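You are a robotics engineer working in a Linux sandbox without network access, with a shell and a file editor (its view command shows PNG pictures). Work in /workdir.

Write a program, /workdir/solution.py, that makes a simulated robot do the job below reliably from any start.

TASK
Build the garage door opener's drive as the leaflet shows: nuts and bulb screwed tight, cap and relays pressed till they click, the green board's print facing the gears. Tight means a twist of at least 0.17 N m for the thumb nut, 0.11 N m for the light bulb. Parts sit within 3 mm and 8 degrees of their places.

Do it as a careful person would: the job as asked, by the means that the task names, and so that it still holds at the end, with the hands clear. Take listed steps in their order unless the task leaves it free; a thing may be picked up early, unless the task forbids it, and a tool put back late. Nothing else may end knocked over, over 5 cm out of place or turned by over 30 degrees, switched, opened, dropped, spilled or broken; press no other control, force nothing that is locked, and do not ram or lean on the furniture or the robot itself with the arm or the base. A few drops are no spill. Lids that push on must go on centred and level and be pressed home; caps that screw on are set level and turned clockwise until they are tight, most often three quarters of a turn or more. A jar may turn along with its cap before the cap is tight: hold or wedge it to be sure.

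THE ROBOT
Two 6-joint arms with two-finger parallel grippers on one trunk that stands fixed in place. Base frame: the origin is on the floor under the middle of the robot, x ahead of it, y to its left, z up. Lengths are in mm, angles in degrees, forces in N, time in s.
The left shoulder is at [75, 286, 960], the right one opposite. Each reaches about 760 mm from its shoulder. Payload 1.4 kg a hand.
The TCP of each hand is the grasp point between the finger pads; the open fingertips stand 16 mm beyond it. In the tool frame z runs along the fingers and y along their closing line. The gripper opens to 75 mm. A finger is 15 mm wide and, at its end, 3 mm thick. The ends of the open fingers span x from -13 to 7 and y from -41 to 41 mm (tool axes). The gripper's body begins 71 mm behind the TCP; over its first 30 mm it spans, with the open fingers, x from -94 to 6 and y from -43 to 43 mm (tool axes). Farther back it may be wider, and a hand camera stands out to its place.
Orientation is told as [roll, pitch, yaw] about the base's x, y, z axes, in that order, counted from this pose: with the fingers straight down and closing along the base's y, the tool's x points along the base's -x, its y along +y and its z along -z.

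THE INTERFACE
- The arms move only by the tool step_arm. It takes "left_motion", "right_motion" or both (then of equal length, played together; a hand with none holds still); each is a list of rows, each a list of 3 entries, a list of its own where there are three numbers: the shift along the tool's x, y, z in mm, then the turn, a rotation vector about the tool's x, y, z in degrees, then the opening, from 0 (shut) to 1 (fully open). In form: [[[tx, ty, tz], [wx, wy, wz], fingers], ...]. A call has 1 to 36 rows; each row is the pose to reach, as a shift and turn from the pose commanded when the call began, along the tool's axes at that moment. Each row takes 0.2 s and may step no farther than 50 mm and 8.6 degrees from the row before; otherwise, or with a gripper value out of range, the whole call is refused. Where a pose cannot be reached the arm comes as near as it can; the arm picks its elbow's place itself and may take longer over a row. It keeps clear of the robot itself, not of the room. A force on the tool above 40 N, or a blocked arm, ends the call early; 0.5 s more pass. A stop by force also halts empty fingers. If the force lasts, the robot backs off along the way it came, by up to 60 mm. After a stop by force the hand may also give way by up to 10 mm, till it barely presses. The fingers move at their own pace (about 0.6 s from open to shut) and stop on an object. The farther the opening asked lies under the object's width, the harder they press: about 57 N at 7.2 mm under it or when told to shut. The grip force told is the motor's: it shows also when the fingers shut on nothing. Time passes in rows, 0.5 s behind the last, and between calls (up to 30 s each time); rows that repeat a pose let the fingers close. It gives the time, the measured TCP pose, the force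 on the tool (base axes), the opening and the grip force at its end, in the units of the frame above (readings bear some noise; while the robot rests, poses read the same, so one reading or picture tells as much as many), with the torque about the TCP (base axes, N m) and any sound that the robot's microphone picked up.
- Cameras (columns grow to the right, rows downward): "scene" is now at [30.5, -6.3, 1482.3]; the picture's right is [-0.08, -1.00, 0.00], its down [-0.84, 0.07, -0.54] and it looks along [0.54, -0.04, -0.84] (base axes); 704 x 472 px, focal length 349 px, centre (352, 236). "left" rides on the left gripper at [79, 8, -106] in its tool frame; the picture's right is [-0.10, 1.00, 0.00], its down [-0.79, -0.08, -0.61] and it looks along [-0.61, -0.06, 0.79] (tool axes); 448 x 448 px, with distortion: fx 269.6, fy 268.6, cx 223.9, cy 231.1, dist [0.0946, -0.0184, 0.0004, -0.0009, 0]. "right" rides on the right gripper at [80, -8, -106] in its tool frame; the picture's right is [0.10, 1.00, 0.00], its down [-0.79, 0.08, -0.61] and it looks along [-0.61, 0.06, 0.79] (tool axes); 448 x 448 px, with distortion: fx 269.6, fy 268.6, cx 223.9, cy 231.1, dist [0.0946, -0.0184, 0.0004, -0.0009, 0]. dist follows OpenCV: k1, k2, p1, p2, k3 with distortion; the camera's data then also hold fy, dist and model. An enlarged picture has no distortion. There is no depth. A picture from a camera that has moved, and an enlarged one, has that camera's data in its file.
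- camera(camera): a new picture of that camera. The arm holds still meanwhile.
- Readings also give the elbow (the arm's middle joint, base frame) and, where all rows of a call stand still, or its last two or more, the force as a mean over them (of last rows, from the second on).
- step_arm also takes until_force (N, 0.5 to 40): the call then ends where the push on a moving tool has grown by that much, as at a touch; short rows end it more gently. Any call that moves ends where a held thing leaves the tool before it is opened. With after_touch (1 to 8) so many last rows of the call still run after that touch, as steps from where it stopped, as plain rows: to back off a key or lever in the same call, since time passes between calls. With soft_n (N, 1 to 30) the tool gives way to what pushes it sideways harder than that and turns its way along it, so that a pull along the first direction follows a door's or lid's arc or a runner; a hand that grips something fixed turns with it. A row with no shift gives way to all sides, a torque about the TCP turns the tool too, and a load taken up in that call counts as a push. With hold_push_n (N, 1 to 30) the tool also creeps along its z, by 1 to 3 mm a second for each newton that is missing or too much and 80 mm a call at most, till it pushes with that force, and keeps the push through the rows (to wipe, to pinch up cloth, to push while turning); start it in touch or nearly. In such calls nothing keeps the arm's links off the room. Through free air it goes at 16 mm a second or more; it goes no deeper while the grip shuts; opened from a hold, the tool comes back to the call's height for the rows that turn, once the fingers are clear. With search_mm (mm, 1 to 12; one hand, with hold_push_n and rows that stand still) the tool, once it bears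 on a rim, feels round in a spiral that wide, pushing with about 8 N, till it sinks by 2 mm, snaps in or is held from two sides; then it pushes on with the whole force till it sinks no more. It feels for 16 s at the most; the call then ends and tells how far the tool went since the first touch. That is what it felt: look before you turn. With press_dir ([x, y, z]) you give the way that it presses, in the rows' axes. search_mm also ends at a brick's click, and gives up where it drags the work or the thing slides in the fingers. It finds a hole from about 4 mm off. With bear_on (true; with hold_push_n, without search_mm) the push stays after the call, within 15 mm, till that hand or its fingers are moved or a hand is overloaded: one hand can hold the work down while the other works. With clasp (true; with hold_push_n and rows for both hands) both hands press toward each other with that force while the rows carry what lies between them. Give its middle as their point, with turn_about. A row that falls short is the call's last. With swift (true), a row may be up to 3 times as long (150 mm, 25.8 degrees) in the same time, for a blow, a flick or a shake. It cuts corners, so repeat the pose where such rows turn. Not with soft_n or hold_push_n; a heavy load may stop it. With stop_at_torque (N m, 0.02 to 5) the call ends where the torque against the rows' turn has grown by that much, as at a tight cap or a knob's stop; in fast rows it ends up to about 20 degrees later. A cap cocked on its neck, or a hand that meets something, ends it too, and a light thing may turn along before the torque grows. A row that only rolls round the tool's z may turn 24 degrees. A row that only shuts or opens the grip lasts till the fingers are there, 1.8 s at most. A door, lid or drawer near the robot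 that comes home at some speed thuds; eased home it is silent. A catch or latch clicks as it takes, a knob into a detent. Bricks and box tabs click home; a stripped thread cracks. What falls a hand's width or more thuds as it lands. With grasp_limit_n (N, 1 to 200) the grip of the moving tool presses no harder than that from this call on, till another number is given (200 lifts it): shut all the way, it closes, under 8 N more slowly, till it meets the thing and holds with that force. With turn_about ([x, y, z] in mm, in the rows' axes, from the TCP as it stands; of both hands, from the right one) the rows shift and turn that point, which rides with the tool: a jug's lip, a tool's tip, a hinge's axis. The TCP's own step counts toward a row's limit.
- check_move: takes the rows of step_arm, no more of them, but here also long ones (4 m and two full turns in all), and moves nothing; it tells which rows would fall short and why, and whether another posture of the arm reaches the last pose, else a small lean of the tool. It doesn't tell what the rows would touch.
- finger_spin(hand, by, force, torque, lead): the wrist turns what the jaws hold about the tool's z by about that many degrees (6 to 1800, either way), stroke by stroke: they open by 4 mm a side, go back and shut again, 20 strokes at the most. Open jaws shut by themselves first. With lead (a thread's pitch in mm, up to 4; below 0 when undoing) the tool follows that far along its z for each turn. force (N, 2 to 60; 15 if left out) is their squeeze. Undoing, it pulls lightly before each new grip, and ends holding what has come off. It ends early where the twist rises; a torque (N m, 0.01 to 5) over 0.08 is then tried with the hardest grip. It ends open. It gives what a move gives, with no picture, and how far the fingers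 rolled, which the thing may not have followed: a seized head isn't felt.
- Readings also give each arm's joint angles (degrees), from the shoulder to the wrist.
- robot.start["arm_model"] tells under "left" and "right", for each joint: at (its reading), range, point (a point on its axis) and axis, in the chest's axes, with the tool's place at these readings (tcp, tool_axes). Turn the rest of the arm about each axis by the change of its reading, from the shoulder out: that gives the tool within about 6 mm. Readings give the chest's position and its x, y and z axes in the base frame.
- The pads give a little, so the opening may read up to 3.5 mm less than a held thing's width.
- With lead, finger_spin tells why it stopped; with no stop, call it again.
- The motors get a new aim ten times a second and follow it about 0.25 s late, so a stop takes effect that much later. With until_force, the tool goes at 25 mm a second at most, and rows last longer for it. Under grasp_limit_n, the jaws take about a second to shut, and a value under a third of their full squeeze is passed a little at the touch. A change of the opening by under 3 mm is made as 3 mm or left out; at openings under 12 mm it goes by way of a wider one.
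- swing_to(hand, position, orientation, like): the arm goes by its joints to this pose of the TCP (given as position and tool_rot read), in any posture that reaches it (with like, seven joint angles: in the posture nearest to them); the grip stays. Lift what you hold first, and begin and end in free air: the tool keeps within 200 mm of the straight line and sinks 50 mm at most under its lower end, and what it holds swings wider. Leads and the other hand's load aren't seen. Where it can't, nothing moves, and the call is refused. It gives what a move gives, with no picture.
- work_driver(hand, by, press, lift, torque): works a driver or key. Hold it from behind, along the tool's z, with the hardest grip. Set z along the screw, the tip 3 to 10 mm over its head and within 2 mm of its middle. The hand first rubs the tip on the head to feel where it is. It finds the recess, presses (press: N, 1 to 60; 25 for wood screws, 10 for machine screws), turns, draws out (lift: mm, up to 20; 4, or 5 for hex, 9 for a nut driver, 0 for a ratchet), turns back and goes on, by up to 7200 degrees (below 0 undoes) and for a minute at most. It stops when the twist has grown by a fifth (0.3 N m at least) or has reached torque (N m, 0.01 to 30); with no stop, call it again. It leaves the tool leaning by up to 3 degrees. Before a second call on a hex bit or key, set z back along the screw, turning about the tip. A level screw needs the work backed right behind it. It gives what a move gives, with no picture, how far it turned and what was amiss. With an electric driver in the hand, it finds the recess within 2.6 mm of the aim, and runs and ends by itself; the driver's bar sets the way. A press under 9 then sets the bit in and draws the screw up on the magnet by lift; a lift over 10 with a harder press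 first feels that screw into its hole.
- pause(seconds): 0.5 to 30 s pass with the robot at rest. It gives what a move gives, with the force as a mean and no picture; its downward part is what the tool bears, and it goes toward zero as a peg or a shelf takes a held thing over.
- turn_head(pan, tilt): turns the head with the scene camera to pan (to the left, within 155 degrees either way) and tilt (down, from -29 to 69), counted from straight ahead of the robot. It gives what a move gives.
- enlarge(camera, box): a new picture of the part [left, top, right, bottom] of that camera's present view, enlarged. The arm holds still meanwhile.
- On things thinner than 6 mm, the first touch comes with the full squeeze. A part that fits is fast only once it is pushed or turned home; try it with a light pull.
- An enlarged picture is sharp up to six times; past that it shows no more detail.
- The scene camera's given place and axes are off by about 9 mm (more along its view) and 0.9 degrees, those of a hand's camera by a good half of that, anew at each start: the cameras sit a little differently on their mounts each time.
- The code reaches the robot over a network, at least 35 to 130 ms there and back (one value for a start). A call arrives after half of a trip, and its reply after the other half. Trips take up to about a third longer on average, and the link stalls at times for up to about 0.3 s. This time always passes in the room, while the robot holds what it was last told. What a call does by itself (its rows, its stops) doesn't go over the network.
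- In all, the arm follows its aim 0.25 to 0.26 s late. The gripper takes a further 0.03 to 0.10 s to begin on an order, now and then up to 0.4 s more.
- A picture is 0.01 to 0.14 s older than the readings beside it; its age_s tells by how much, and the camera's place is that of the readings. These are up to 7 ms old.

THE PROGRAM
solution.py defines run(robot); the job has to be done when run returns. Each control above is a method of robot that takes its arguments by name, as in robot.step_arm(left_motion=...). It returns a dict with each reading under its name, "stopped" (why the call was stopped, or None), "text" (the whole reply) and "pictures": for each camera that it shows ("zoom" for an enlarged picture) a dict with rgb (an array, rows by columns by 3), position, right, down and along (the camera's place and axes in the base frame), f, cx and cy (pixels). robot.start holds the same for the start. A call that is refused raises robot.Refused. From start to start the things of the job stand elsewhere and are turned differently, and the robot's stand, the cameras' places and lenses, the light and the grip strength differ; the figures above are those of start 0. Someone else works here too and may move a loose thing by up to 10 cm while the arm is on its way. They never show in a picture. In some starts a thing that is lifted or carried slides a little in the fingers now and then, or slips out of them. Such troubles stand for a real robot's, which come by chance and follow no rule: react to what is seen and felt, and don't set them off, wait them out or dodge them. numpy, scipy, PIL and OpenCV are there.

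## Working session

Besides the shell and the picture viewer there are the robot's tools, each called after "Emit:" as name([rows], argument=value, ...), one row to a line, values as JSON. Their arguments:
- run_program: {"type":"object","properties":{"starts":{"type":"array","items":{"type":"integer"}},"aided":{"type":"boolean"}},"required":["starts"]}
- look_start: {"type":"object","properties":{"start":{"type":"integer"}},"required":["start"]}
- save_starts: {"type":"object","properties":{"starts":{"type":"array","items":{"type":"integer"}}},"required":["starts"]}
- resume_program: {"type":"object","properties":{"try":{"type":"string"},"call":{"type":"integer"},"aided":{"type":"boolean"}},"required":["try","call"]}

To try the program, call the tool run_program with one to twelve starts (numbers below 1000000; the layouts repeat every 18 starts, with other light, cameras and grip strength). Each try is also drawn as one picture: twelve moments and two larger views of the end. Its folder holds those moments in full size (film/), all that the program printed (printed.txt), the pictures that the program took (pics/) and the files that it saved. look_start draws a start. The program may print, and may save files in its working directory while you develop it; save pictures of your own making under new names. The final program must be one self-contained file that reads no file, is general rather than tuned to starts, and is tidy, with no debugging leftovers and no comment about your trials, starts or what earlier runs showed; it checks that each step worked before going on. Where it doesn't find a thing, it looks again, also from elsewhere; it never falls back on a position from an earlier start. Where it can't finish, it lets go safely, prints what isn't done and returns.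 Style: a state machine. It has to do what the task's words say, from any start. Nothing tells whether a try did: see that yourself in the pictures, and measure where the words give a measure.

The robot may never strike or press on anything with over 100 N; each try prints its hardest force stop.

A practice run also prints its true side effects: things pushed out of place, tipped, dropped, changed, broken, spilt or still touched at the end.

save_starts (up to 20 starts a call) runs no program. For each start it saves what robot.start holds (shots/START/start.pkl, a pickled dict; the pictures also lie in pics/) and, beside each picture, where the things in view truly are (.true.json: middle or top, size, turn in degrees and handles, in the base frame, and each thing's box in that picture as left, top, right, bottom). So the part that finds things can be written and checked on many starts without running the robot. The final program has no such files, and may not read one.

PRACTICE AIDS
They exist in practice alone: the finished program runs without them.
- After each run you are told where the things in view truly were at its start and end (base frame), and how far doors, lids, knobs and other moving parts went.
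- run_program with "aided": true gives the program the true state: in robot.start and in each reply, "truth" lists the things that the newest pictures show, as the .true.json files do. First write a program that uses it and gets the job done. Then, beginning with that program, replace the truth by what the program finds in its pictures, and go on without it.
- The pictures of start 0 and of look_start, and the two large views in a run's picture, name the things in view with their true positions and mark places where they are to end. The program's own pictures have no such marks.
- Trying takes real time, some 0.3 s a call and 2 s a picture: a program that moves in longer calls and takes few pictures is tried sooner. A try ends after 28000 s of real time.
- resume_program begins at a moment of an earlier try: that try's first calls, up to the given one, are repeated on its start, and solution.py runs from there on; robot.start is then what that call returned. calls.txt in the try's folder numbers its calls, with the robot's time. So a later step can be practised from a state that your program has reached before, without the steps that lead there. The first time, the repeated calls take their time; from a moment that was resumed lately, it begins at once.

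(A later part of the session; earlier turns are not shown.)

```bash
cd /workdir; cat src/j_job.py
```

```text
# ---------------------------------------------------------------------------------------------
# The job, as a state machine
# ---------------------------------------------------------------------------------------------
State = enum.Enum('State', 'SURVEY CALIBRATE NEXT LOCATE STUDY APPROACH GRASP INSPECT HANDOVER SET_DOWN CARRY '
                           'INSERT PRESS RELEASE VERIFY PUSH SCREW RECOVER FINISH DONE')
SEEN = 0.42           # the least score of a sighting that is believed
IDLE_TWIST = 0.09     # N m that the joints' friction adds to a twist


class Job:
    TROUBLES_PER_STEP, HANDOVERS_PER_PICK = 10, 5

    def __init__(self, robot):
        self.world = World(robot)
        self.hands = [Hand(robot, 'left'), Hand(robot, 'right')]
        self.todo = list(STEPS)
        self.step = self.plan = self.hand = self.part = self.pick = self.offer = None
        self.spin, self.short, self.width, self.conviction, self.turned = np.eye(4), 0.0, 0.0, 0.0, 0.0
        self.troubles = self.handovers = self.insertions = 0
        self.fastened = False

    def run(self, state=State.SURVEY):
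        while state is not State.DONE and self.troubles <= self.TROUBLES_PER_STEP + 3:
            try:
                debug_state(self, state)
                state = getattr(self, state.name.lower())()
            except (Trouble, self.world.robot.Refused) as trouble:
                state = self.setback(trouble, State.RECOVER)
        print('not done: ' + ', '.join(step.name for step in self.todo) if self.todo else 'the drive is built')

    def setback(self, trouble, state):
        """Tells of a trouble, and goes on with that state unless there have been too many."""
        print(f'{self.step.name if self.step else "setting up"}: {trouble}')
        self.troubles += 1
        return state if self.step and self.troubles <= self.TROUBLES_PER_STEP else State.FINISH

    @property
    def kind(self):
        return self.step.kind

    def travel(self, hand, T):
        other = self.hands[self.hands[0] is hand]
        hand.follow(route(self.world, hand, T, other))

    def park(self, *hands):
        for hand in hands:
            if norm(hand.tool[:3, 3] - hand.home[:3, 3]) > 30:
                self.travel(hand, hand.home)

    def missing(self):
        """How many parts of each kind are neither built in nor known to lie somewhere."""
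        return collections.Counter(step.kind for step in self.todo) - collections.Counter(t.kind for t in self.world.loose)

    def bearings(self, hand, doubt=4.0):
        """Sets the hand that brings a part right by the chassis: by its own camera, and by the head's if need be."""
        if hand.take_bearings(self.world, doubt) and not self.step.hidden:
            return
        world, kind = self.world, self.kind
        view, X = world.look_at_chassis(world.chassis.X), hand.tool @ hand.held.X
        others = [(hand_solids(hand.gap), hand.tool)]
        chassis = world.refit_chassis(world.chassis.X, view, others=others + [(kind.shape, X)])
        if chassis is None or world.moved(chassis) > 5:
            world.follow_chassis()
            raise Trouble('the chassis is not where it was')
        view.T = world.chassis.X @ inv(chassis) @ view.T
        others += world.in_the_way(view, apply(X, kind.middle))
        match = search(kind.shape, [X], view, spread(2.5, 1), 7 * view.scale(X[:3, 3]), others, reaches=(7, 5, 3, 3))[0]
        debug_watch(hand, kind, view, match, X, others)
        if match.score > SEEN + 0.08 and match.count > 40:
            hand.set_right(match.X @ inv(X), match)

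    def way_round(self, view, X, before):
        """A sighted pose, turned over if the pictures so far speak for that."""
        kind = self.kind
        agreement = round(kind.face @ X[:3, :3].T @ before[:3, :3] @ kind.face)
        conviction = self.conviction * agreement + kind.telling(view, X)
        self.conviction = min(abs(conviction), 2.0)
        return X @ kind.flip if conviction < 0 else X

    def sight(self, hand, thing, shift=3.0, turn=4.0, rivals=()):
        """Fits a part that is not in the hand, in a new picture."""
        view = hand.look_at(thing.kind, thing.X, 6 + 3 * shift)
        others = self.world.in_the_way(view, thing.middle, thing)
        return view, hand.sight(thing.kind, view, thing.X, others, shift, turn, rivals)

    def view_closely(self, thing, earlier):
        """Takes the hand that is best placed for it to where it sees a part well."""
        options = [(*viewpoint(self.world, hand, thing, earlier), hand) for hand in self.hands]
        cost, T, hand = min(options, key=lambda option: option[0] + norm(thing.middle - option[2].linkage.base) / 60)
        if cost >= NEVER:
            raise Trouble('no hand gets near the part')
        self.park(self.plan.other(hand))
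        hand.set_gap(FULLY_OPEN)
        self.travel(hand, T)
        return hand

    # Getting to know the bench and the hands

    def survey(self):
        world = self.world
        for hand in self.hands:
            hand.swing(hand.home)
        for pan, tilt in World.HEAD_POSES:
            world.turn_head(pan, tilt)
            if world.find_fixtures():
                world.review(afresh=True)
                world.find_parts(self.missing(), world.views, world.look_at)
                return State.CALIBRATE
        raise Trouble('the chassis and its trays are not to be seen')

    def calibrate(self):
        over = self.world.chassis.X[:3, 3] + 190 * EZ
        for hand in self.hands:
            hand.set_gap(FULLY_OPEN)
            bearing, doubt, fingers = heading(over - hand.linkage.base), 20.0, hand.find_fingers()
            for turn, lean, back in ((0, 20, 130), (35, 25, 90), (-35, 25, 90), (0, 45, 20)):
                self.travel(hand, pose(aim(bearing + turn, lean), over - back * level(bearing + turn / 2)))
                fingers = fingers or hand.find_fingers()
                if fingers and hand.take_bearings(self.world, doubt):
                    doubt = 8.0
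            self.park(hand)
            if not hand.calibration.sightings:
                raise Trouble(f'the {hand.side} camera finds neither its fingers nor the chassis')
        return State.NEXT

    def next(self):
        if not self.todo:
            return State.FINISH
        self.step, self.part, self.spin = self.todo[0], None, np.eye(4)
        self.troubles, self.turned, self.fastened = 0, 0.0, False
        self.plan = Plan(self.world, self.hands, self.step)
        return State.LOCATE

    # Finding and taking a part

    def locate(self):
        world = self.world
        self.park(*self.hands)
        world.review(afresh=not self.missing())
        world.follow_chassis()
        world.find_parts(self.missing(), world.views, world.look_at)
        if not any(thing.kind is self.kind for thing in world.loose):
            world.loose.clear()
            world.find_parts(collections.Counter([self.kind]), world.views, world.look_at)
            world.find_parts(self.missing(), world.views, world.look_at)
        parts = [thing for thing in world.loose if thing.kind is self.kind]
        if not parts:
            raise Trouble('the part is not to be seen')
        self.part = min(parts, key=lambda thing: (not self.near_seat(thing.X, 15), self.plan.pick(thing, self.hands).cost)
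                        ) if len(parts) > 1 else parts[0]
        return State.STUDY

    def rivals(self):
        """The other poses in which the part might lie."""
        kind, middle = self.kind, self.part.middle
        return [([kind.at(R, middle) for R in kind.rests], 0.7, 0.02), ([kind.at(R, middle) for R in kind.leans], 8, -0.04)]

    def adopt(self, hand, seen):
        """Takes a hand's sighting as the part's pose, and sets the hand right by where the part must rest."""
        kind, world, before = self.kind, self.world, hand.tool
        middle = apply(seen, kind.middle)
        if world.chassis.distance(middle[None] * (1, 1, 0) + world.table * EZ, 1)[0] < 0.5:
            hand.take_bearings(world, 8.0)
            self.part.X = hand.tool @ inv(before) @ seen
            return
        for point, eye in ((self.part.middle, world.camera.T[:3, 3]), (middle, middle + 500 * EZ)):
            expected = apply(world.rested(kind, kind.at(seen[:3, :3], point), eye), kind.middle)
            if norm(expected - middle) < 8:
                hand.calibration.learn(hand.q, shifted(before, expected - middle), recentred(spread(1.5, 2), before[:3, 3] - middle))
                break
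        self.part.X = hand.tool @ inv(before) @ seen

    def study(self):
        part, kind, views, self.conviction = self.part, self.kind, [], 0.0
        while len(views) < 3:
            hand = self.view_closely(part, views)
            view, match = self.sight(hand, part, 6, 6, self.rivals())
            views.append(view)
            if match.score > SEEN:
                self.adopt(hand, max(kind.ways(self.way_round(view, match.X, part.X)), key=lambda way: way[2, 2]))
                if self.conviction > 0.6 or len(views) == 3:
                    self.hand = hand
                    return State.VERIFY if self.near_seat(part.X, 4) else State.APPROACH
            elif len(views) > 1:
                break
        self.world.mistakes.append((kind, part.middle))
        self.world.loose.remove(part)
        raise Trouble('the part is not where it seemed to be')

    def approach(self):
        part = self.part
        self.pick = self.plan.pick(part, self.hands)
        if self.pick.cost >= NEVER:
            raise Trouble('no hand can take the part')
        hand = self.hand = self.pick.hand
        self.park(self.plan.other(hand))
        hand.set_gap(max(self.pick.gap, 55))
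        self.travel(hand, shifted(part.X @ self.pick.G, HOVER * EZ))
        match = self.sight(hand, part, 5, 4)[1]
        if match.score < SEEN:
            raise Trouble('the part is no longer where it was')
        self.adopt(hand, match.X)
        again = self.plan.pick(part, [hand], near=hand.tool)
        self.pick = again if again.cost < NEVER else self.pick
        debug('pick', hand.side, self.pick.cost, 'lean', self.plan.grips.lean[self.pick.family], 'width', self.pick.width, self.pick.gap,
              'seat', self.plan.seating[hand][self.pick.family], 'tilt', angle(part.X[:3, 2], EZ), part.middle)
        if norm(difference(part.X @ self.pick.G, hand.tool)[3:]) > 15:
            self.travel(hand, shifted(part.X @ self.pick.G, HOVER * EZ))
        hand.retreat = shifted(part.X @ self.pick.G, HOVER * EZ)
        hand.set_gap(self.pick.gap if self.pick.gap > 40 else 40)
        hand.glide(shifted(part.X @ self.pick.G, 32 * EZ))
        match = self.sight(hand, part)[1]
        if match.score < SEEN:
            raise Trouble('the part is no longer where it was')
        part.X = match.X
        return State.GRASP

    def close_on(self, hand, X, G, width):
        """Takes hold of the part at X."""
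        hand.follow(hand.line(X @ G), 10, within=2.5)
        hand.settle(X @ G, 1.3)
        debug('reached', apply(inv(X @ G), hand.tool[:3, 3]))
        hand.grip(self.kind.squeeze, width)
        debug('closed', hand.gap, width, apply(inv(X @ G), hand.tool[:3, 3]))
        hand.held, self.width = Thing(self.kind.shape, inv(hand.tool) @ X, self.kind), hand.gap + 1
        hand.held.X[1, 3] = inv(G)[1, 3]

    def grasp(self):
        hand = self.hand
        self.plan.count_try(hand, self.pick.family)
        hand.set_gap(self.pick.gap)
        self.close_on(hand, self.part.X, self.pick.G, self.pick.width)
        self.world.loose.remove(self.part)
        self.handovers, self.insertions, self.turned, self.fastened = 0, 0, 0.0, False
        hand.back_off()
        return State.INSPECT

    def has_part(self, hand):
        return hand.held is not None and hand.gap > max(0.3, self.width - 9)

    def check_hold(self, hand, thorough=False):
        """Looks how the part sits in the fingers, if the view is free; tells by how far its ends have moved in them."""
        if not self.has_part(hand):
            raise Trouble('the part has left the fingers')
        kind, X = self.kind, hand.tool @ hand.held.X
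        point, axis = apply(hand.tool, GRIP_POINT), hand.tool[:3, 1]
        view = hand.look_at(kind, X, 14)
        others = self.world.in_the_way(view, apply(X, kind.middle))
        free, shown = (len(seen_edges(kind.shape, X, view, hand.in_the_way() + more)[0]) for more in ([], others))
        if shown < 0.7 * free:
            debug('hidden', shown, free)
            return 0.0
        swung = [([turned(X, axis * a, point)], 3, -0.01) for a in (-8, -4, 4, 8)]
        match = hand.sight(kind, view, X, others, 2.5, 3, swung if thorough else ())
        if match.score < 0.5:
            swung = [([turned(X, axis * a, point) for a in range(-60, 61, 10)], 8, -0.04)]
            match = max(match, hand.sight(kind, view, X, others, 6, 6, swung), key=lambda m: m.evidence)
        if match.score < SEEN - 0.05:
            raise Trouble('the part is not to be seen in the fingers')
        seen = self.way_round(view, match.X, X)
        hand.held.X = inv(hand.tool) @ seen
        ends = [0 * EZ, kind.height * EZ] if kind.round else kind.skin
        return norm(apply(seen, ends) - apply(X, ends)).max()

    def inspect(self):
        hand = self.hand
        self.check_hold(hand, thorough=True)
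        ways = self.kind.ways(hand.held.X)
        costs, shorts = seating(self.world, hand, self.step, self.kind.spins @ inv(ways)[:, None], self.width)
        way, spin = best = np.unravel_index(np.argmin(costs), costs.shape)
        debug('seat cost', costs[best], shorts[best], 'held', hand.held.X[:3, 3], hand.held.X[:3, 2])
        if costs[best] > 2 * HANDOVER_COST and self.handovers < self.HANDOVERS_PER_PICK:
            self.offer = self.plan.handover(hand, inv(hand.held.X), self.width)
            if self.offer.cost + HANDOVER_COST < min(costs[best], NEVER):
                return State.HANDOVER
        if costs[best] >= NEVER:
            return State.SET_DOWN
        hand.held.X, self.spin, self.short = ways[way], self.kind.spins[spin], shorts[best]
        return State.CARRY if self.insertions < 3 else State.SET_DOWN

    def handover(self):
        giver, taker, handover = self.hand, self.plan.other(self.hand), self.offer
        self.handovers += 1
        self.park(taker)
        self.plan.count_try(taker, handover.family)
        self.travel(giver, handover.giving)
        if self.check_hold(giver) > 4:
            return State.INSPECT
        X = giver.tool @ giver.held.X
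        taker.set_gap(max(handover.width + 14, 55))
        self.travel(taker, X @ handover.G @ pose(at=-HOVER * EZ))
        taker.retreat = taker.tool
        for back, shift in ((HOVER, 6.0), (28, 3.0)):
            if back < HOVER:
                taker.set_gap(max(handover.width + 14, 40))
                taker.glide(X @ handover.G @ pose(at=-back * EZ))
            fingers = [(finger_solids(giver.gap), X @ inv(giver.held.X))]
            match = taker.sight(self.kind, taker.look_at(self.kind, X, 6 + 3 * shift), X, fingers, shift, 1.5)
            if match.score < SEEN - 0.05:
                raise Trouble('the other hand does not see the part')
            X = match.X
        taker.set_gap(max(handover.width + 9, 16))
        self.close_on(taker, X, handover.G, handover.width)
        self.plan.count_try(taker, handover.family, -1)
        giver.held, giver.retreat, taker.retreat, self.hand = None, giver.tool @ pose(at=-50 * EZ), None, taker
        giver.set_gap(max(giver.gap + 10, 16))
        giver.back_off()
        self.park(giver)
        return State.INSPECT

    def put_down(self, hand):
        T = resting_place(self.world, hand)
        self.travel(hand, shifted(T, HOVER * EZ))
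        hand.retreat = hand.tool
        hand.follow(hand.line(shifted(T, -3 * EZ)), 8, within=4)
        self.world.loose.append(Thing(self.kind.shape, T @ hand.held.X, self.kind))
        self.let_go(hand)

    def set_down(self):
        self.put_down(self.hand)
        raise Trouble('the part has been put down to be taken anew')

    def let_go(self, hand):
        """Takes off any push, opens the fingers and lifts them clear."""
        hand.relax()
        hand.set_gap(max(self.width + 7, 15))
        hand.held = None
        hand.back_off()

    # Seating it

    def over_seat(self, height, aside=(0, 0, 0), turn=(0, 0, 0)):
        """The tool's pose that has the held part so high over its seat, and so far off it in the chassis' axes."""
        X = self.world.seat(self.step) @ pose(rot(turn), height * EZ + aside) @ self.spin
        return X @ inv(self.hand.held.X)

    def off_seat(self):
        """Where the held part's foot is, counted from its seat in the chassis' axes."""
        return (inv(self.world.seat(self.step)) @ self.hand.tool @ self.hand.held.X)[:3, 3]

    def misplaced(self, X):
        """How far the part at X is from its seat sideways and upward, and by what angle it is turned from it."""
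        kind, seat = self.kind, self.world.seat(self.step)
        off = apply(X, kind.middle) - apply(seat, kind.middle)
        ways = kind.ways(X)
        if kind.round:
            return norm(off[:2]), off[2], angle(ways[:, :3, 2], EZ).min()
        return norm(off[:2]), off[2], norm(difference(ways[:, None] @ kind.spins, seat)[..., 3:]).min()

    def near_seat(self, X, within):
        aside, up, turn = self.misplaced(X)
        return aside < within and -within < up < within + self.step.rest * bool(self.step.thread) and turn < 2.4 * within

    def carry(self):
        self.travel(self.hand, self.over_seat(self.step.clear + ABOVE_ENTRY))
        self.bearings(self.hand, 6.0)
        return State.INSPECT if self.check_hold(self.hand) > 4 else State.INSERT

    def lower(self, aside):
        """Lowers the held part toward its seat, working it past what it catches on. Tells if it has arrived."""
        hand, step = self.hand, self.step
        goal, stalls, drift = self.short + step.rest, 0, np.zeros(3)
        twists = (6 if self.kind.round else 2) * np.array([0, 1, 0, -1, 0, 1, 0, -1, 0])
        while stalls < 4:
            before = self.off_seat()
            if stalls:
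                poses = np.array([self.over_seat(0, aside + drift, twist * EZ) for twist in twists])
                hand.bear_down(poses, self.world.seat(step)[:3, 3], 2 + stalls)
                drift -= 0.8 * (self.off_seat() - aside) * (1, 1, 0)
            else:
                stage = 11 if before[2] > step.entry - 5 else 25
                hand.follow(hand.line(self.over_seat(max(before[2] - stage, self.short - 2), aside)), stage / 2.2, within=5)
            off = self.off_seat()
            debug('lowered', stalls, off, 'entry', step.entry)
            if norm(off[:2]) > (3.0 if self.kind is BOARD else 4.5) + off[2] / 30:
                return False
            if off[2] < min(goal + 2, step.entry - 3):
                return True
            stalls = 0 if before[2] - off[2] > (2.5 if stalls else 7.5) else stalls + 1
        return off[2] < min(goal + 4, step.entry - 4)

    def line_up(self, height, aside, turn=(0, 0, 0)):
        """Comes down to just over the seat, and makes sure there of the hand's place. Tells if it is near enough."""
        hand = self.hand
        hand.glide(self.over_seat(height, aside, turn), 10)
        self.bearings(hand)
        for _ in range(3):
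            if norm((self.off_seat() - aside)[:2]) > (1.5 if self.step.hidden else 0.9):
                hand.settle(self.over_seat(height, aside, turn), 0)
        debug('aligned', self.off_seat(), aside)
        return norm((self.off_seat() - aside)[:2]) < 2.5

    def cant_in(self, attempt):
        """Starts the board in its guides: one corner goes in first and feels for its guide's back, then the other."""
        hand, entry = self.hand, self.step.entry
        poses = np.array([self.over_seat(entry, side * EX, 8 * side * EY) for side in (-1, 1)])
        costs = pose_costs(self.world, hand, poses, hand_spheres(self.width, margin=5), (0, 12))
        side = (-1, 1)[np.argmin(costs + 4 * np.roll((0, 1), attempt))]
        hand.follow(hand.line(self.over_seat(entry + ABOVE_ENTRY, -2 * side * EX, 8 * side * EY)), 10)
        if not self.line_up(entry + 9, -2 * side * EX, 8 * side * EY):
            return False
        for height, along, cant in ((entry - 2.5, -2, 8), (entry - 3, 4, 8), (entry - 7, 3, 0)):
            hand.follow(hand.line(self.over_seat(height, along * side * EX, cant * side * EY)), 4, within=4)
            debug('canted', side, self.off_seat(), rotvec(inv(self.world.seat(self.step)) @ hand.tool @ hand.held.X))
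        return True

    def insert(self):
        hand, step = self.hand, self.step
        self.insertions += 1
        hand.retreat, hand.sounds = self.over_seat(step.clear + ABOVE_ENTRY), ''
        for attempt in range(7):
            aside = (1.0 + 0.25 * attempt) * level(137 * attempt + 60 * self.insertions)
            aside *= attempt + self.insertions > 1 and not step.hidden
            ready = self.cant_in(attempt) if self.kind is BOARD else self.line_up(step.entry + 5, aside)
            if ready and self.lower(aside):
                return State.PRESS if step.click else State.RELEASE
            hand.relax()
            hand.follow(hand.line(shifted(hand.tool, (step.entry + 17 - self.off_seat()[2]) * EZ)), 8, within=3)
            if self.check_hold(hand) > 4:
                hand.back_off()
                return State.INSPECT
        raise Trouble('the part does not go in')

    def press(self):
        """Presses the held part home. A relay that does not click stays in its socket, to be pushed from above."""
        self.fastened = self.hand.hears_click(self.over_seat(0), self.world.seat(self.step)[:3, 3], self.step.click)
        if not self.fastened and self.kind is not RELAY:
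            raise Trouble('the part does not click')
        return State.RELEASE

    def release(self):
        hand, world = self.hand, self.world
        self.part = Thing(self.kind.shape, world.seat(self.step) @ self.spin, self.kind)
        if self.step.thread:
            self.part.X[2, 3] += min(self.off_seat()[2], self.step.rest)
        world.loose.append(self.part)
        hand.retreat = shifted(hand.tool, min(40, hand.retreat[2, 3] - hand.tool[2, 3]) * EZ)
        self.let_go(hand)
        self.fastened &= 'pop' not in hand.sounds
        return State.VERIFY

    def on_axis(self, view, X):
        """A sighted pose, slid along the line of sight toward the seat's axis by what the distance is in doubt."""
        middle = apply(X, self.kind.middle)
        ray, aside = unit(middle - view.T[:3, 3]), (middle - self.world.seat(self.step)[:3, 3])[:2]
        return shifted(X, ray * np.clip(-aside @ ray[:2] / (ray[:2] @ ray[:2] + 0.04), -4, 4))

    def verify(self):
        """Looks whether the part sits where it should, from other sides too if the first view leaves doubt."""
        hand, part, views, misplaced = self.hand, self.part, [], None
        hand.set_gap(max(hand.gap, 55))
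        while len(views) < 3:
            hand = self.view_closely(part, views) if views else hand
            oriented = hand.take_bearings(self.world, 6.0 if views else 4.0)
            view, match = self.sight(hand, part, 4, 0.5 if self.kind is BULB else 3)
            views.append(view)
            if not oriented or match.score < SEEN or match.count < 60:
                continue
            X = self.way_round(view, self.on_axis(view, match.X), part.X)
            debug('verify', match.score, apply(inv(self.world.chassis.X), X[:3, 3]) - self.step.seat[:3, 3], np.array(self.misplaced(X)))
            if self.near_seat(X, 3.5 if self.turned else 2.6):
                part.X, self.hand = shifted(self.world.seat(self.step) @ self.spin, self.misplaced(X)[1] * EZ), hand
                return self.fasten()
            if match.score > SEEN + 0.15:
                misplaced = X
        if self.turned > 400:
            return self.setback('the part is not to be seen on its thread', self.fasten())
        if misplaced is None:
            self.world.loose.remove(part)
            raise Trouble('the part is not to be seen in its place')
        part.X = misplaced
        return self.setback('the part does not sit in its place', State.APPROACH)

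    def fasten(self):
        """What comes next for a part that sits in its place."""
        step = self.step
        if step.thread and (not self.fastened or self.misplaced(self.part.X)[1] > 1 + 0.7 * step.thread.lead):
            if self.fastened or self.turned > 720 * (1 + step.rest / step.thread.lead):
                self.fastened = False
                return self.setback('the part has not screwed home', State.SCREW)
            return State.SCREW
        if step.click and not self.fastened:
            return State.PUSH
        self.world.loose.remove(self.part)
        self.part.X = self.world.seat(step) @ self.spin
        self.world.placed[step] = self.part
        self.todo.remove(step)
        return State.NEXT

    def come_over(self, hand, T):
        """Brings an empty hand over a pose in the chassis."""
        self.hand = hand
        self.park(self.plan.other(hand))
        self.travel(hand, shifted(T, ABOVE_ENTRY * EZ))
        hand.retreat, hand.sounds = hand.tool, ''
        hand.take_bearings(self.world, 6.0)

    def push(self):
        """Presses the part home with the tips of the shut fingers."""
        hand, T = plan_push(self.world, self.hands, self.part)
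        self.come_over(hand, T)
        hand.set_gap(0)
        hand.glide(shifted(T, 5 * EZ), 10)
        hand.follow(hand.line(T), 5, within=3)
        self.fastened = hand.hears_click(T, self.part.middle, self.step.click + 5)
        hand.back_off()
        return State.VERIFY if self.fastened else self.setback('the part does not click', State.APPROACH)

    def stroke(self, hand, poses, squeeze, push):
        """Grips the part, turns it through these poses and comes back open. Tells the greatest twist that it felt."""
        path, twists = hand.joints(poses), []
        if not np.isfinite(path).all():
            raise Trouble(f'the {hand.side} arm cannot reach that far')
        hand.grip(squeeze, self.width)
        aims = hand.trail(hand.paced(path, 42))
        for batch in np.array_split(aims + [hand.pushing(q, self.part.middle, push) for q in aims], 3):
            hand.play(batch)
            twists.append(hand.twist)
        hand.relax()
        hand.set_gap(self.width + 10)
        hand.follow(path[::-1], 44)
        debug('stroke', squeeze, np.array(twists), hand.q - path[0])
        return max(twists) - IDLE_TWIST

    def screw(self):
        """Turns the part on by some strokes, or till two of them find it tight. The squeeze lets the fingers slip
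        well before the thread is harmed."""
        thread, stroke = self.step.thread, plan_stroke(self.world, self.hands, self.step)
        hand, self.width, sweep = stroke.hand, stroke.width, np.ptp(stroke.angles)
        poses = self.world.seat(self.step) @ self.kind.spin(stroke.angles) @ stroke.G
        heights = np.maximum(self.misplaced(self.part.X)[1] - np.arange(10) * thread.lead * sweep / 360, 0)
        debug('screwing', hand.side, stroke.angles[[0, -1]], angle(stroke.G[:3, 2], -EZ), heights[0])
        hand.set_gap(self.width + 10)
        self.come_over(hand, shifted(poses[0], heights[0] * EZ))
        hand.glide(shifted(poses[0], heights[0] * EZ), 10)
        hand.take_bearings(self.world)
        hand.settle(shifted(poses[0], heights[0] * EZ))
        squeeze, tight = thread.squeeze, 0
        for height in heights:
            twist = self.stroke(hand, shifted(poses, height * EZ), squeeze, min(2 + 1.5 * self.troubles, 6))
            self.part.X[2, 3] = self.world.seat(self.step)[2, 3] + height
            self.turned += sweep
            tight += twist > 1.3 * thread.tight
            if tight == 2:
                self.fastened = True
                break
            if 0.5 * thread.tight < twist <= 1.3 * thread.tight:
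                squeeze = min(1.15 * squeeze, 1.5 * thread.squeeze)
        hand.back_off()
        return State.VERIFY

    # Trouble and the end

    def free_hands(self):
        for hand in self.hands:
            if not self.has_part(hand):
                hand.held = None
                if hand.retreat is not None and hand.opening == 0:
                    hand.relax()
                    hand.set_gap(max(hand.gap + 9, 16))
        for hand in sorted(self.hands, key=lambda hand: hand.held is not None):
            hand.back_off()
        return next((hand for hand in self.hands if hand.held), None)

    def recover(self):
        holder = self.free_hands()
        if holder is None:
            return State.VERIFY if self.part in self.world.loose and self.near_seat(self.part.X, 2.6) else State.LOCATE
        self.hand = holder
        self.park(self.plan.other(holder))
        return State.INSPECT if self.troubles % 3 else State.SET_DOWN

    def finish(self):
        holder = self.free_hands()
        if holder:
            self.put_down(holder)
        if self.world.chassis:
            self.park(*self.hands)
        return State.DONE


def run(robot):
    Job(robot).run()
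```

```bash
cd /workdir; cat src/g_hand.py src/h_plan.py
```

```text
# ---------------------------------------------------------------------------------------------
# A hand: it moves by joint aims that make up for friction, and pushes by aiming past its place
# ---------------------------------------------------------------------------------------------
class Hand:
    ROW_SHIFT, ROW_TURN, ROWS = 46.0, 8.0, 36

    def __init__(self, robot, side):
        self.robot, self.side = robot, side
        self.linkage = Linkage(robot.start, side)
        self.calibration = Calibration(self.linkage)
        self.opening, self.squeeze = 1.0, 200
        self.sag = np.zeros(6)
        self.sounds, self.held, self.retreat = '', None, None
        self.note(robot.start)
        self.aim = None
        self.lens = robot.start['pictures'][side]
        self.mount = inv(self.read_pose) @ View(self.lens).T
        outward = 1 if side == 'left' else -1
        self.home = pose(aim(40 * outward, 0), (190, 510 * outward, 960))

    def note(self, reply):
        self.reply = reply
        self.read_pose = pose(from_rpy(reply[self.side + '_tool_rot']), reply[self.side + '_position'])
        q = self.linkage.angles(reply[self.side + '_joint angles'])
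        miss = difference(self.read_pose, self.linkage.forward(q))
        self.q = q + np.clip(np.linalg.lstsq(self.linkage.jacobian(q), miss, rcond=1e-4)[0], -0.5, 0.5)
        self.gap = reply[self.side + '_finger_gap']
        self.sounds += ' '.join(line for line in reply['text'].splitlines() if 'sound' in line or 'heard' in line)

    @property
    def tool(self):
        return self.calibration.tool(self.q)

    def joints(self, T):
        return self.calibration.joints(T)

    # Moving

    def swing(self, T):
        """Goes by the robot's own means to a pose as the joints read it, which makes the aim known."""
        self.note(self.robot.swing_to(hand=self.side, position=T[:3, 3].tolist(),
                                      orientation=[float(a) for a in to_rpy(T[:3, :3])]))
        self.aim = self.linkage.inverse(T)

    def play(self, aims, **options):
        """Sends joint aims as rows, with more rows between them where a step would be too long."""
        if self.aim is None:
            self.swing(self.read_pose)
        aims = np.r_[[self.aim], aims]
        poses = self.linkage.forward(aims)
        steps = difference(poses[1:], poses[:-1])
        parts = np.ceil(np.maximum(norm(steps[:, :3]) / self.ROW_SHIFT, norm(steps[:, 3:]) / self.ROW_TURN) + 1e-6)
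        aims = np.concatenate([np.linspace(a, b, int(n) + 1)[1:] for a, b, n in zip(aims, aims[1:], parts)])
        for batch in np.array_split(aims, (len(aims) - 1) // self.ROWS + 1):
            relative = inv(self.linkage.forward(self.aim)) @ self.linkage.forward(batch)
            rows = [[T[:3, 3].tolist(), rotvec(T).tolist(), self.opening] for T in relative]
            self.note(self.robot.step_arm(**{self.side + '_motion': rows}, **options))
            self.aim = batch[-1]
            if self.reply['stopped']:
                self.aim = None
                raise Trouble(f'the {self.side} arm was stopped: {self.reply["stopped"]}')

    def trail(self, path):
        """The aims that drag the sticky joints along a path of joint angles."""
        lead = np.zeros(6) if self.aim is None else np.clip(self.aim - self.q - self.sag, -FRICTION, FRICTION)
        aims = []
        for q, step in zip(path, np.diff(np.r_[[self.q], path], axis=0)):
            lead = np.clip(lead + 4 * step, -FRICTION, FRICTION)
            aims.append(q + lead + self.sag)
        return np.array(aims)

    def paced(self, path, pace):
        """One posture for each row along a path, starting and ending gently; pace is mm a row at most."""
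        path = np.r_[[self.q], path]
        poses = self.linkage.forward(path)
        steps = difference(poses[1:], poses[:-1])
        lengths = [norm(steps[:, :3]), 5.5 * norm(steps[:, 3:]), 4 * abs(np.diff(path, axis=0)).max(1)]
        way = np.r_[0, np.cumsum(np.max(lengths, 0) + 1e-6)]
        speed = np.ones(int(way[-1] / pace) + 4)
        speed = np.minimum(speed, np.minimum(np.arange(len(speed)) + 1, np.arange(len(speed), 0, -1) * 0.7 - 0.4) / 3)
        done = np.cumsum(speed) / speed.sum() * way[-1]
        return np.stack([np.interp(done, way, column) for column in path.T], -1)

    def follow(self, path, pace=38, within=1.6):
        """Goes along a path of postures, and makes sure that it has arrived within so many degrees."""
        if not np.isfinite(path).all():
            raise Trouble(f'the {self.side} arm cannot reach that far')
        self.play(self.trail(self.paced(path, pace)))
        debug_follow(self, path[-1])
        if abs(self.q - path[-1]).max() > within:
            self.swing(self.read_pose)
            if abs(self.q - path[-1]).max() > within + 2:
                raise Trouble(f'the {self.side} arm has fallen short')

    def line(self, T, start=None):
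        """The postures along the straight way to a pose."""
        start = self.tool if start is None else start
        return self.joints(np.array([nudged(start, t * difference(T, start)) for t in np.linspace(0, 1, 9)[1:]]))

    def glide(self, T, pace=20):
        """Goes straight to a pose in free air, and learns from where it comes to rest."""
        path = self.line(T)
        self.follow(path, pace)
        self.sag = np.clip(self.sag + 0.3 * (path[-1] - self.q), -1, 1)

    def settle(self, T, within=0.9):
        """Corrects the joints that have stuck short of a pose."""
        goal = self.joints(T)
        if norm(difference(T, self.tool)[:3]) > within and np.isfinite(goal).all():
            miss = goal - self.q
            pulling = np.sign(miss) == np.sign(self.aim - self.q - self.sag)
            aims = np.where(pulling, self.aim + miss, goal + self.sag + np.sign(miss) * FRICTION)
            self.play([np.where(abs(miss) > 0.1, aims, self.aim)])

    def relax(self):
        """Takes off any push."""
        if self.aim is None:
            self.swing(self.read_pose)
        elif abs(self.aim - self.q - self.sag).max() > 1:
            self.play(np.linspace(self.aim, self.q + self.sag, 4)[1:])

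    def back_off(self):
        """Goes straight back to where it last was free, or as far that way as it reaches."""
        if self.retreat is not None:
            self.relax()
            path, self.retreat = self.line(self.retreat), None
            path = path[np.isfinite(path).all(1)]
            if len(path):
                self.follow(path, 14, within=3)

    def pushing(self, q, point, force):
        """How far the aim must lie past the posture q to push down with a force at a point."""
        J = self.linkage.jacobian(q)
        torque = cross(point - self.calibration.tool(q)[:3, 3], -force * EZ) / 1000
        return (-force * J[2] / 1000 / DEG + J[3:].T @ torque) / STIFFNESS

    def bear_down(self, poses, point, force):
        """Goes through these poses at the height where the tool is, while it pushes down at a point."""
        path = self.joints(shifted(poses, (self.tool[2, 3] - poses[0, 2, 3]) * EZ))
        if not np.isfinite(path).all():
            path = np.tile(self.q, (len(poses), 1))
        lead = np.clip(4 * np.diff(np.r_[path[:1], path], axis=0), -FRICTION, FRICTION)
        aims = path + lead + self.sag + self.pushing(self.q, point, force)
        self.play([(self.aim + aims[0]) / 2, *aims])

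    def hears_click(self, T, point, most):
        """Pushes down at a point from about this pose, ever harder, till something clicks or slips, or up to a force."""
        for force in range(7, most + 1, 5):
            if 'snap' in self.sounds or 'click' in self.sounds or norm((self.tool - T)[:2, 3]) > 5:
                break
            self.bear_down(np.array([T] * 4), point, force)
            debug('press', force, (self.tool - T)[:3, 3], self.sounds, self.reply[self.side + '_contact_force'])
        return 'snap' in self.sounds or 'click' in self.sounds

    # The fingers

    def set_gap(self, gap, **options):
        self.opening = float(np.clip(gap / FULLY_OPEN, 0, 1))
        self.note(self.robot.step_arm(**{self.side + '_motion': [[[0, 0, 0], [0, 0, 0], self.opening]]}, **options))

    def grip(self, squeeze, width):
        """Shuts the fingers, and checks by their gap that they hold something of this width."""
        self.set_gap(0, **({} if squeeze == self.squeeze else dict(grasp_limit_n=squeeze)))
        self.squeeze = squeeze
        if self.gap > width + 1:
            self.note(self.robot.pause(seconds=1))
        if not max(width - 7, 0.3) < self.gap < width + 3:
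            raise Trouble('the fingers did not close on the part')

    @property
    def twist(self):
        """The torque with which the hand turns something clockwise."""
        return self.reply[self.side + '_torque'][2]

    def spheres(self):
        return hand_spheres(self.gap)

    # The camera

    def look(self, point=None, radius=0.0):
        """A picture of all the camera sees, or of so much around a point. The fingers are masked."""
        size = np.array(self.lens['rgb'].shape[1::-1])
        box = [0, 0, *map(int, size)]
        if point is not None:
            local = apply(inv(self.tool @ self.mount), point + radius * np.r_[np.eye(3), -np.eye(3)])
            uv = local[:, :2] / np.maximum(local[:, 2:], 20)
            square = np.minimum(np.sum(uv ** 2, 1, keepdims=True), 1.5)
            k1, k2 = self.lens['dist'][:2] if 'dist' in self.lens else (0, 0)
            box = zoom_box(uv * (1 + k1 * square + k2 * square ** 2) * self.lens['f'] + (self.lens['cx'], self.lens['cy']), size)
        view = View(self.robot.enlarge(camera=self.side, box=box)['pictures']['zoom'], steady=False)
        view.T = self.tool @ self.mount
        return view

    def in_the_way(self):
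        return [(finger_solids(self.gap), self.tool)]

    def find_fingers(self):
        """Learns how the camera sits on the hand, from the open fingers' outline."""
        view = self.look()
        match = search(finger_outline(), [self.tool], view, spread(6, 0.5), 55, reaches=(20, 14, 10, 7, 5, 3))[0]
        debug(self.side, 'fingers', round(match.score, 2), difference(inv(match.X) @ view.T, self.mount))
        if match.score > 0.65:
            self.mount = inv(match.X) @ view.T
        return match.score > 0.65

    def look_at(self, kind, X, margin):
        return self.look(apply(X, kind.middle), np.hypot(kind.width, kind.height) / 2 + margin)

    def sight(self, kind, view, X, others, shift=3.0, turn=4.0, rivals=()):
        """Fits a part that is about at X, or else in a rival pose. Rivals come in groups: their poses, how
        far they may be tilted, and a bonus to their score."""
        middle, others = apply(X, kind.middle), others + self.in_the_way()
        matches = []
        for poses, tilt, bonus in [([X], turn, 0), *rivals]:
            stiffness = recentred(spread(shift, (tilt, tilt, max(tilt, turn))), X[:3, 3] - middle)
            match = kind.sightings(poses, view, stiffness, 2.5 * shift * view.scale(middle), others)[0]
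            matches.append((match.evidence + bonus * match.count ** 0.5, match))
        match = max(matches, key=lambda entry: entry[0])[1]
        debug_sight(self, kind, view, match, X)
        return match

    def take_bearings(self, world, doubt=4.0):
        """Learns from the chassis where the hand truly is. Tells whether enough of it was to be seen."""
        view, chassis = self.look(), world.chassis.X
        others = self.in_the_way() + [(thing.shape, thing.X) for thing in [*world.placed.values(), *world.loose]]
        others += [(self.held.shape, self.tool @ self.held.X)] if self.held else []
        for doubt in (doubt, max(15.0, 1.5 * doubt)):
            match = search(CHASSIS, [chassis], view, spread(doubt, doubt / 4), 3 * doubt, others, turning=True)[0]
            match = fit(CHASSIS, match.X, [view], match.X, spread(doubt, doubt / 4), (5, 3, 3), others)
            debug_bearings(self, view, match, difference(chassis @ inv(match.X) @ self.tool, self.tool))
            if match.count < 90:
                break
            if match.score > 0.45:
                self.set_right(chassis @ inv(match.X), match)
                return True
        return False

    def set_right(self, move, match):
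        """Takes in that the tool is truly where this move takes it, as far as that match can tell."""
        self.calibration.learn(self.q, move @ self.tool, recentred(match.information, self.tool[:3, 3] - match.X[:3, 3]))
# ---------------------------------------------------------------------------------------------
# Planning: which hand takes a part how, whether it must change hands, and the ways between
# ---------------------------------------------------------------------------------------------
NEVER = 1e3
HOVER = 65.0          # over a part before it is taken
ABOVE_ENTRY = 22.0    # over the place where a part enters its seat
ROOMY = 20.0          # the clearance wanted on the way
HANDOVER_COST = 12.0


def slack_cost(slack):
    return np.where(slack < 2.5, NEVER, np.maximum(0, 16 - slack) ** 2 / 18)


def clearance_cost(clearance, least=-2.0):
    return np.where(clearance < least, NEVER, np.maximum(0, 8 - clearance) ** 2 / 8 + 20 * np.maximum(0, 1 - clearance))


def load_spheres(kind, X):
    """Small spheres on the skin of a part whose pose in the hand is X."""
    points = apply(X, kind.skin[::3])
    return np.c_[points, np.ones(len(points))]


class Grips:
    """All the ways to hold a kind of part. G holds the tool's poses in the part's frame, by family and spin.
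    A family that comes at the part askew has a square one as its parent."""

    def __init__(self, kind):
        families, skews = [], [(0, 0), (0, -16), (0, 16)] + ([] if kind.round else [(-16, 0), (16, 0)])
        for (azimuth, width, at, cost), lean in itertools.product(kind.grips, range(-170, 181, 10)):
            globe, parent = kind is BULB and width > 40, len(families)
            for twist, tilt in [(0, t) for t in (0, -12, 12, -24, 24, -36, 36)] if globe else skews:
                R = turns(2, azimuth + twist) @ turns(0, tilt) @ aim(0, lean)
                G = pose(R, at * EZ if np.isscalar(at) else at) @ pose(at=-GRIP_POINT)
                askew = bool(twist or tilt) and not globe
                spheres = hand_spheres(width + 3 + 6 * askew)
                if (kind.shape.distance(apply(G, spheres[:, :3])) - spheres[:, 3]).min() > 0.2:
                    families.append((G, width + 4 * askew, cost + 10 * askew + abs(tilt) / 15, lean, parent))
                elif len(families) == parent:
                    break
        G, self.width, self.cost, self.lean, self.parent = map(np.array, zip(*families))
        self.G, self.square = kind.spins @ G[:, None], self.parent == np.arange(len(G))

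    def spheres(self):
        """The half open hand in the part's frame, for each square family and spin: centres and radii."""
        hands = np.array([hand_spheres(width + 7, margin=22) for width in self.width[self.square]])
        return np.array([apply(G, hand[:, :3]) for G, hand in zip(self.G[self.square], hands)]), hands[:, None, :, 3]

    def takeover(self, held, width):
        """By family and spin, the cost of gripping the part beside a hand that has it already."""
        mine, (centres, radii), costs = hand_spheres(width + 3), self.spheres, np.full(self.G.shape[:2], NEVER)
        gaps = (scipy.spatial.distance.cdist(apply(held, mine[:, :3]), centres.reshape(-1, 3)) - mine[:, 3:]).min(0)
        costs[self.square] = clearance_cost((gaps.reshape(centres.shape[:3]) - radii).min(2), 1.0)
        return costs

    def crossing(self):
        """For each two families, the least cost of a takeover from the first to the second."""
        rows = {k: self.takeover(self.G[k, 0], self.width[k]).min(1) for k in set(self.parent)}
        return np.array([rows[k] for k in self.parent])


grips_of = functools.lru_cache(None)(Grips)


def pose_costs(world, hand, poses, spheres, lifts, skip=None):
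    """What it costs to bring the tool down to each pose from so much higher up."""
    flat = poses.reshape(-1, 4, 4)
    cost = np.zeros(len(flat))
    for lift in (0, max(lifts)):
        live = cost < NEVER
        cost[live] = np.maximum(cost[live], slack_cost(hand.linkage.slack(hand.joints(shifted(flat[live], lift * EZ)))))
    clearance = np.full(len(flat), 99.0)
    for lift in lifts:
        live = (cost < NEVER) & (clearance > -2)
        if live.any():
            clearance[live] = np.minimum(clearance[live], world.clearance(shifted(flat[live], lift * EZ), spheres, skip, 8))
    return (cost + clearance_cost(clearance)).reshape(poses.shape[:-2])


def seating(world, hand, step, G, width):
    """For tool poses in the part's frame: the cost of seating the part so, and how short it is let go."""
    poses, spheres = world.seat(step) @ G, hand_spheres(width + 6, width, margin=5)
    lifts = np.array([0, step.entry / 2, step.clear + ABOVE_ENTRY])
    shorts = [0.0] if step.click else [short for short in (0.0, 2.0, 4.0, 8.0, 12.0) if short < max(4.5, step.entry / 2)]
    costs = [pose_costs(world, hand, shifted(poses, short * EZ), spheres, np.maximum(lifts - short, 0)) + 1.2 * short
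             for short in shorts]
    lean = np.arccos(np.clip(-G[..., 2, 2], -1, 1)) / DEG
    return np.min(costs, 0) + (lean / 35) ** 2 + (G[..., 2, 0] > 0.1) + 8 * (width < 5), np.take(shorts, np.argmin(costs, 0))


def family_costs(world, hand, step):
    """For each family of grips, the least cost of seating the part with it."""
    grips = grips_of(step.kind)
    costs = np.full(len(grips.G), NEVER)
    for width in set(grips.width):
        some = (grips.width == width) & (abs(grips.lean) <= 80) & grips.square
        if some.any():
            costs[some] = seating(world, hand, step, grips.G[some], width)[0].min(1)
    return costs[grips.parent] + grips.cost


MEETINGS = np.array([pose(aim(bearing, lean, roll), (x, y, 990)) @ pose(at=-GRIP_POINT)
                     for x, y in ((400, 0), (470, 0), (380, 90), (380, -90))
                     for bearing in range(-120, 121, 20) for lean in range(-10, 111, 20) for roll in range(-60, 61, 20)])
Handover = collections.namedtuple('Handover', 'cost giving family G width')


def plan_handover(kind, giver, taker, held, width, worth):
    """Where the giver, whose pose in the part's frame is held, offers the part, and how the taker grips it.
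    The worth of each family of grips is what it costs the taker to go on with it."""
    grips, best = grips_of(kind), Handover(NEVER, *[None] * 4)
    meetings = MEETINGS[giver.linkage.slack(giver.joints(MEETINGS)) > 8]
    giving = slack_cost(np.minimum(*(giver.linkage.slack(giver.joints(meetings @ pose(at=-back * EZ))) for back in (0, 50))))
    options = grips.takeover(held, width) + worth[:, None]
    for family, spin in zip(*np.unravel_index(np.argsort(options, None)[:150], options.shape)):
        cost, G = options[family, spin], grips.G[family, spin]
        if cost >= best.cost:
            break
        taking = meetings @ inv(held) @ G
        slack = taker.linkage.slack(taker.joints(taking))
        live = slack > 3
        slack[live] = np.minimum(slack[live], taker.linkage.slack(taker.joints(taking[live] @ pose(at=-HOVER * EZ))))
        costs = cost + giving + slack_cost(slack - 3) + taking[:, 2, 2] + (meetings[:, 2, 2] + 1)
        if costs.min() < best.cost:
            best = Handover(costs.min(), meetings[np.argmin(costs)], family, G, grips.width[family])
    return best


Pick = collections.namedtuple('Pick', 'cost hand family G width gap')
NO_PICK = Pick(NEVER, *[None] * 5)


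class Plan:
    """What each hand can do toward one step."""

    def __init__(self, world, hands, step):
        self.world, self.hands, self.step, self.grips = world, hands, step, grips_of(step.kind)
        self.seating = {hand: family_costs(world, hand, step) for hand in hands}
        self.failures = {hand: np.zeros(len(self.grips.G)) for hand in hands}

    def other(self, hand):
        return self.hands[self.hands[0] is hand]

    def count_try(self, hand, family, count=1):
        """Makes grips like this one dearer."""
        grips = self.grips
        self.failures[hand] += count * ((abs(grips.lean - grips.lean[family]) < 15) & (grips.width == grips.width[family]))

    def worth(self):
        """By hand and family, the cost of getting the part seated, changing hands as often as need be."""
        worth = self.seating
        for _ in range(4):
            worth = {hand: np.minimum(self.seating[hand], self.grips.cost + HANDOVER_COST
                                      + (self.grips.crossing + worth[self.other(hand)]).min(1)) for hand in self.hands}
        return worth

    def handover(self, giver, held, width):
        taker = self.other(giver)
        return plan_handover(self.step.kind, giver, taker, held, width, self.worth[taker] + 4 * self.failures[taker])

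    def picks(self, hand, thing, near):
        """For each family, the best way for this hand to take the part; where room is short, with the fingers
        opened less, or less far down."""
        grips, best = self.grips, {}
        for width, (room, back, cost) in itertools.product(set(grips.width), ((14, 0, 0), (8, 0, 1.5), (6, 3, 6))):
            families, gap = np.flatnonzero(grips.width == width), min(max(width + room, 16), FULLY_OPEN)
            G = grips.G[families] @ pose(at=-back * EZ)
            poses = thing.X @ G
            costs = pose_costs(self.world, hand, poses, hand_spheres(gap), (0, 25, HOVER), thing) + cost
            costs += (np.arccos(np.clip(-poses[..., 2, 2], -1, 1)) / DEG / 45) ** 2 + 4 * self.failures[hand][families, None]
            costs += 0 if near is None else norm(difference(poses, near)[..., 3:]) / 15
            for family, row, ways in zip(families, costs, G):
                if row.min() < best.get(family, NO_PICK).cost:
                    best[family] = Pick(row.min(), hand, family, ways[np.argmin(row)], width, gap)
        return list(best.values())

    def pick(self, thing, hands, near=None):
        """The best way to take a part, all told. If a tool pose is given, grips that lie near it are preferred."""
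        options = [option for hand in hands for option in self.picks(hand, thing, near)]
        direct = [option._replace(cost=option.cost + self.seating[option.hand][option.family]) for option in options]
        best = min(direct + [NO_PICK], key=lambda option: option.cost)
        if best.cost > HANDOVER_COST + 6:
            for option in sorted(options, key=lambda option: option.cost + self.worth[option.hand][option.family])[:10]:
                cost = option.cost + self.grips.cost[option.family] + HANDOVER_COST
                if cost < best.cost:
                    cost += self.handover(option.hand, option.G, option.width).cost
                    best = min(best, option._replace(cost=cost), key=lambda option: option.cost)
        return best


def viewpoint(world, hand, thing, earlier):
    """The cost and the tool's pose of a close look at a part's side and face, unlike the earlier views."""
    kind, middle = thing.kind, thing.middle
    outward, size = heading(middle - hand.linkage.base), max(kind.height, kind.width)
    turn, lean, far = np.array(list(itertools.product(range(-90, 91, 15), range(0, 61, 10), (0, 30, 70)))).T
    poses = pose(aim(outward + turn, lean), middle) @ pose(at=-np.outer(45 + size / 2 + far, EZ) - 42 * EX)
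    eyes = (poses @ hand.mount)[:, :3, 3]
    costs = pose_costs(world, hand, poses, hand_spheres(FULLY_OPEN) + (0, 0, 0, 8), (0, 20)) + far / 25 + abs(turn) / 90
    costs += 25 * (abs(unit(eyes - middle) @ thing.X[:3, :3] @ kind.face) - 0.7) ** 2
    for view in earlier:
        costs += np.maximum(0, 40 - angle(eyes - middle, view.T[:3, 3] - middle)) / 3
    skin, others = apply(thing.X, kind.skin[::4]), world.things(thing)
    others = [(other.shape, inv(other.X)) for other in others if other.distance(middle[None], 0)[0] < 120]
    best = np.argsort(costs)[:60]
    for k in best:
        hidden = [shape.hides(apply(back, skin), apply(back, eyes[k]), -1.0) for shape, back in others]
        costs[k] += 12 * np.any(hidden, 0).mean()
    k = best[np.argmin(costs[best])]
    return costs[k], poses[k]


def resting_place(world, hand):
    """The tool's pose that puts the held part down on a free spot of a tray, as steadily as can be."""
    kind = hand.held.kind
    grid = [(x, y, TRAY_TOP) for x in range(-75, 76, 25) for y in range(-75, 76, 25)]
    spots = np.concatenate([apply(tray.X, grid) for tray in world.trays.values()])
    rings = [np.c_[radius * AROUND + 6 * EZ, np.zeros(8)] for radius in range(5, 66, 10)]
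    room = np.cumprod([world.clearance(pose(at=spots), ring) > 5 for ring in rings], 0).sum(0)
    crowding = 3 * np.maximum(0, max(kind.width, kind.height) / 20 + 3 - room) + abs(norm(spots - hand.linkage.base) - 480) / 30
    R = aim(*np.array(list(itertools.product(range(-90, 91, 30), range(-30, 81, 5), range(-45, 46, 15)))).T)
    X = pose(R) @ hand.held.X
    ups = np.concatenate([(rest @ kind.spins[:, :3, :3])[:, 2] for rest in kind.rests])
    unsteady = np.arccos(np.minimum((X[:, 2, :3] @ ups.T).max(1), 1)) / DEG / 2 + 2 * (R[:, 2, 2] - X[:, 2, 2])
    foot = np.c_[apply(X, kind.middle[None])[:, 0, :2], apply(X, kind.skin)[..., 2].min(1)]
    best = np.argsort(crowding)[:4]
    poses = pose(R, spots[best, None] - foot)
    costs = pose_costs(world, hand, poses, hand_spheres(hand.gap + 10), (1, HOVER)) + unsteady + crowding[best, None]
    if costs.min() >= NEVER:
        raise Trouble('there is no place to put the part down')
    return poses.reshape(-1, 4, 4)[np.argmin(costs)]


Stroke = collections.namedtuple('Stroke', 'cost hand G width angles')


def plan_stroke(world, hands, step):
    """The hand and grip with which a part can be turned farthest, and the part's angles through a stroke."""
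    grips, best = grips_of(step.kind), Stroke(NEVER, *[None] * 4)
    width, pitch = grips.width[0], 360 / len(step.kind.spins)
    families = np.flatnonzero(grips.square & (grips.width == width) & (grips.cost < 2) & (abs(grips.lean) <= 60))
    for hand in hands:
        poses = shifted(world.seat(step), EZ) @ grips.G[families]
        free = pose_costs(world, hand, poses, hand_spheres(width + 11), (0, step.rest + ABOVE_ENTRY)) < 4
        for family, row in zip(families, free):
            for first in np.flatnonzero(row & ~np.roll(row, 1)):
                count = min(np.argmin(np.roll(row, -first)), 10)
                cost = grips.cost[family] + abs(grips.lean[family]) / 12 - count
                if count > 2 and cost < best.cost:
                    best = Stroke(cost, hand, grips.G[family, 0], width, pitch * (first + np.linspace(count - 1, 0, 2 * count)))
    if best.cost >= NEVER:
        raise Trouble('no hand can turn the part')
    return best


def plan_push(world, hands, part):
    """The hand and the tool's pose that have the shut fingers' tips on top of a part."""
    R = aim(*np.array(list(itertools.product(range(-90, 91, 15), range(0, 41, 5)))).T)
    poses = pose(R, part.middle + part.kind.middle) @ pose(at=-FINGERTIP)
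    costs = np.array([pose_costs(world, hand, poses, hand_spheres(0, margin=10), (0, ABOVE_ENTRY), part) for hand in hands])
    costs += 20 * R[:, 2, 2]
    side, best = np.unravel_index(np.argmin(costs), costs.shape)
    if costs[side, best] > NEVER / 2:
        raise Trouble('no hand can press the part')
    return hands[side], poses[best]


def route(world, hand, T, bystander):
    """Postures that take the hand, and what it holds, up, across and down to a pose, clear of everything."""
    spheres = np.r_[hand.spheres(), load_spheres(hand.held.kind, hand.held.X)] if hand.held else hand.spheres()
    theirs = bystander.spheres()

    def room(path):
        poses = hand.calibration.tool(path)
        points = apply(poses, spheres[:, :3]).reshape(-1, 3)
        gaps = (scipy.spatial.distance.cdist(points, apply(bystander.tool, theirs[:, :3])) - theirs[:, 3]).min(1)
        return min(world.clearance(poses, spheres, enough=ROOMY).min(), (gaps - np.tile(spheres[:, 3], len(poses))).min(), ROOMY)

    def climbs(end):
        """Ways up from one end, leaning out where the arm is short. One is roomy if it is no tighter than that end."""
        inward, foot = unit((hand.linkage.base - end[:3, 3]) * (1, 1, 0)), hand.joints(end[None])
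        yield 0, ROOMY, foot
        for rise in (20, 45, 90, 150):
            top = shifted(end, np.clip(world.table + 120 + rise - end[2, 3], rise / 5, rise) * EZ)
            tops = np.array([nudged(top, k * np.r_[7 * inward, 2.5 * cross(EZ, inward)]) for k in range(18)])
            path = hand.line(tops[np.argmax(hand.linkage.slack(hand.joints(tops)) > 0)], end)
            if hand.linkage.slack(path[-1]) > 0 and np.isfinite(path).all():
                yield rise, ROOMY if room(path) > room(foot) - 2 else room(path), np.r_[foot, path]

    if not np.isfinite(hand.joints(T)).all():
        raise Trouble(f'the {hand.side} arm cannot reach that far')
    best, best_room = None, 4.0
    for up, down in sorted(itertools.product(climbs(hand.tool), climbs(T)), key=lambda ways: ways[0][0] + ways[1][0]):
        if min(up[1], down[1]) > best_room:
            across = np.linspace(up[2][-1], down[2][-1], 60)
            least = min(up[1], down[1], room(across))
            if least > best_room:
                best, best_room = np.r_[up[2], across, down[2][::-1]], least
    if best is None:
        raise Trouble(f'the {hand.side} hand finds no free way')
    return best
```

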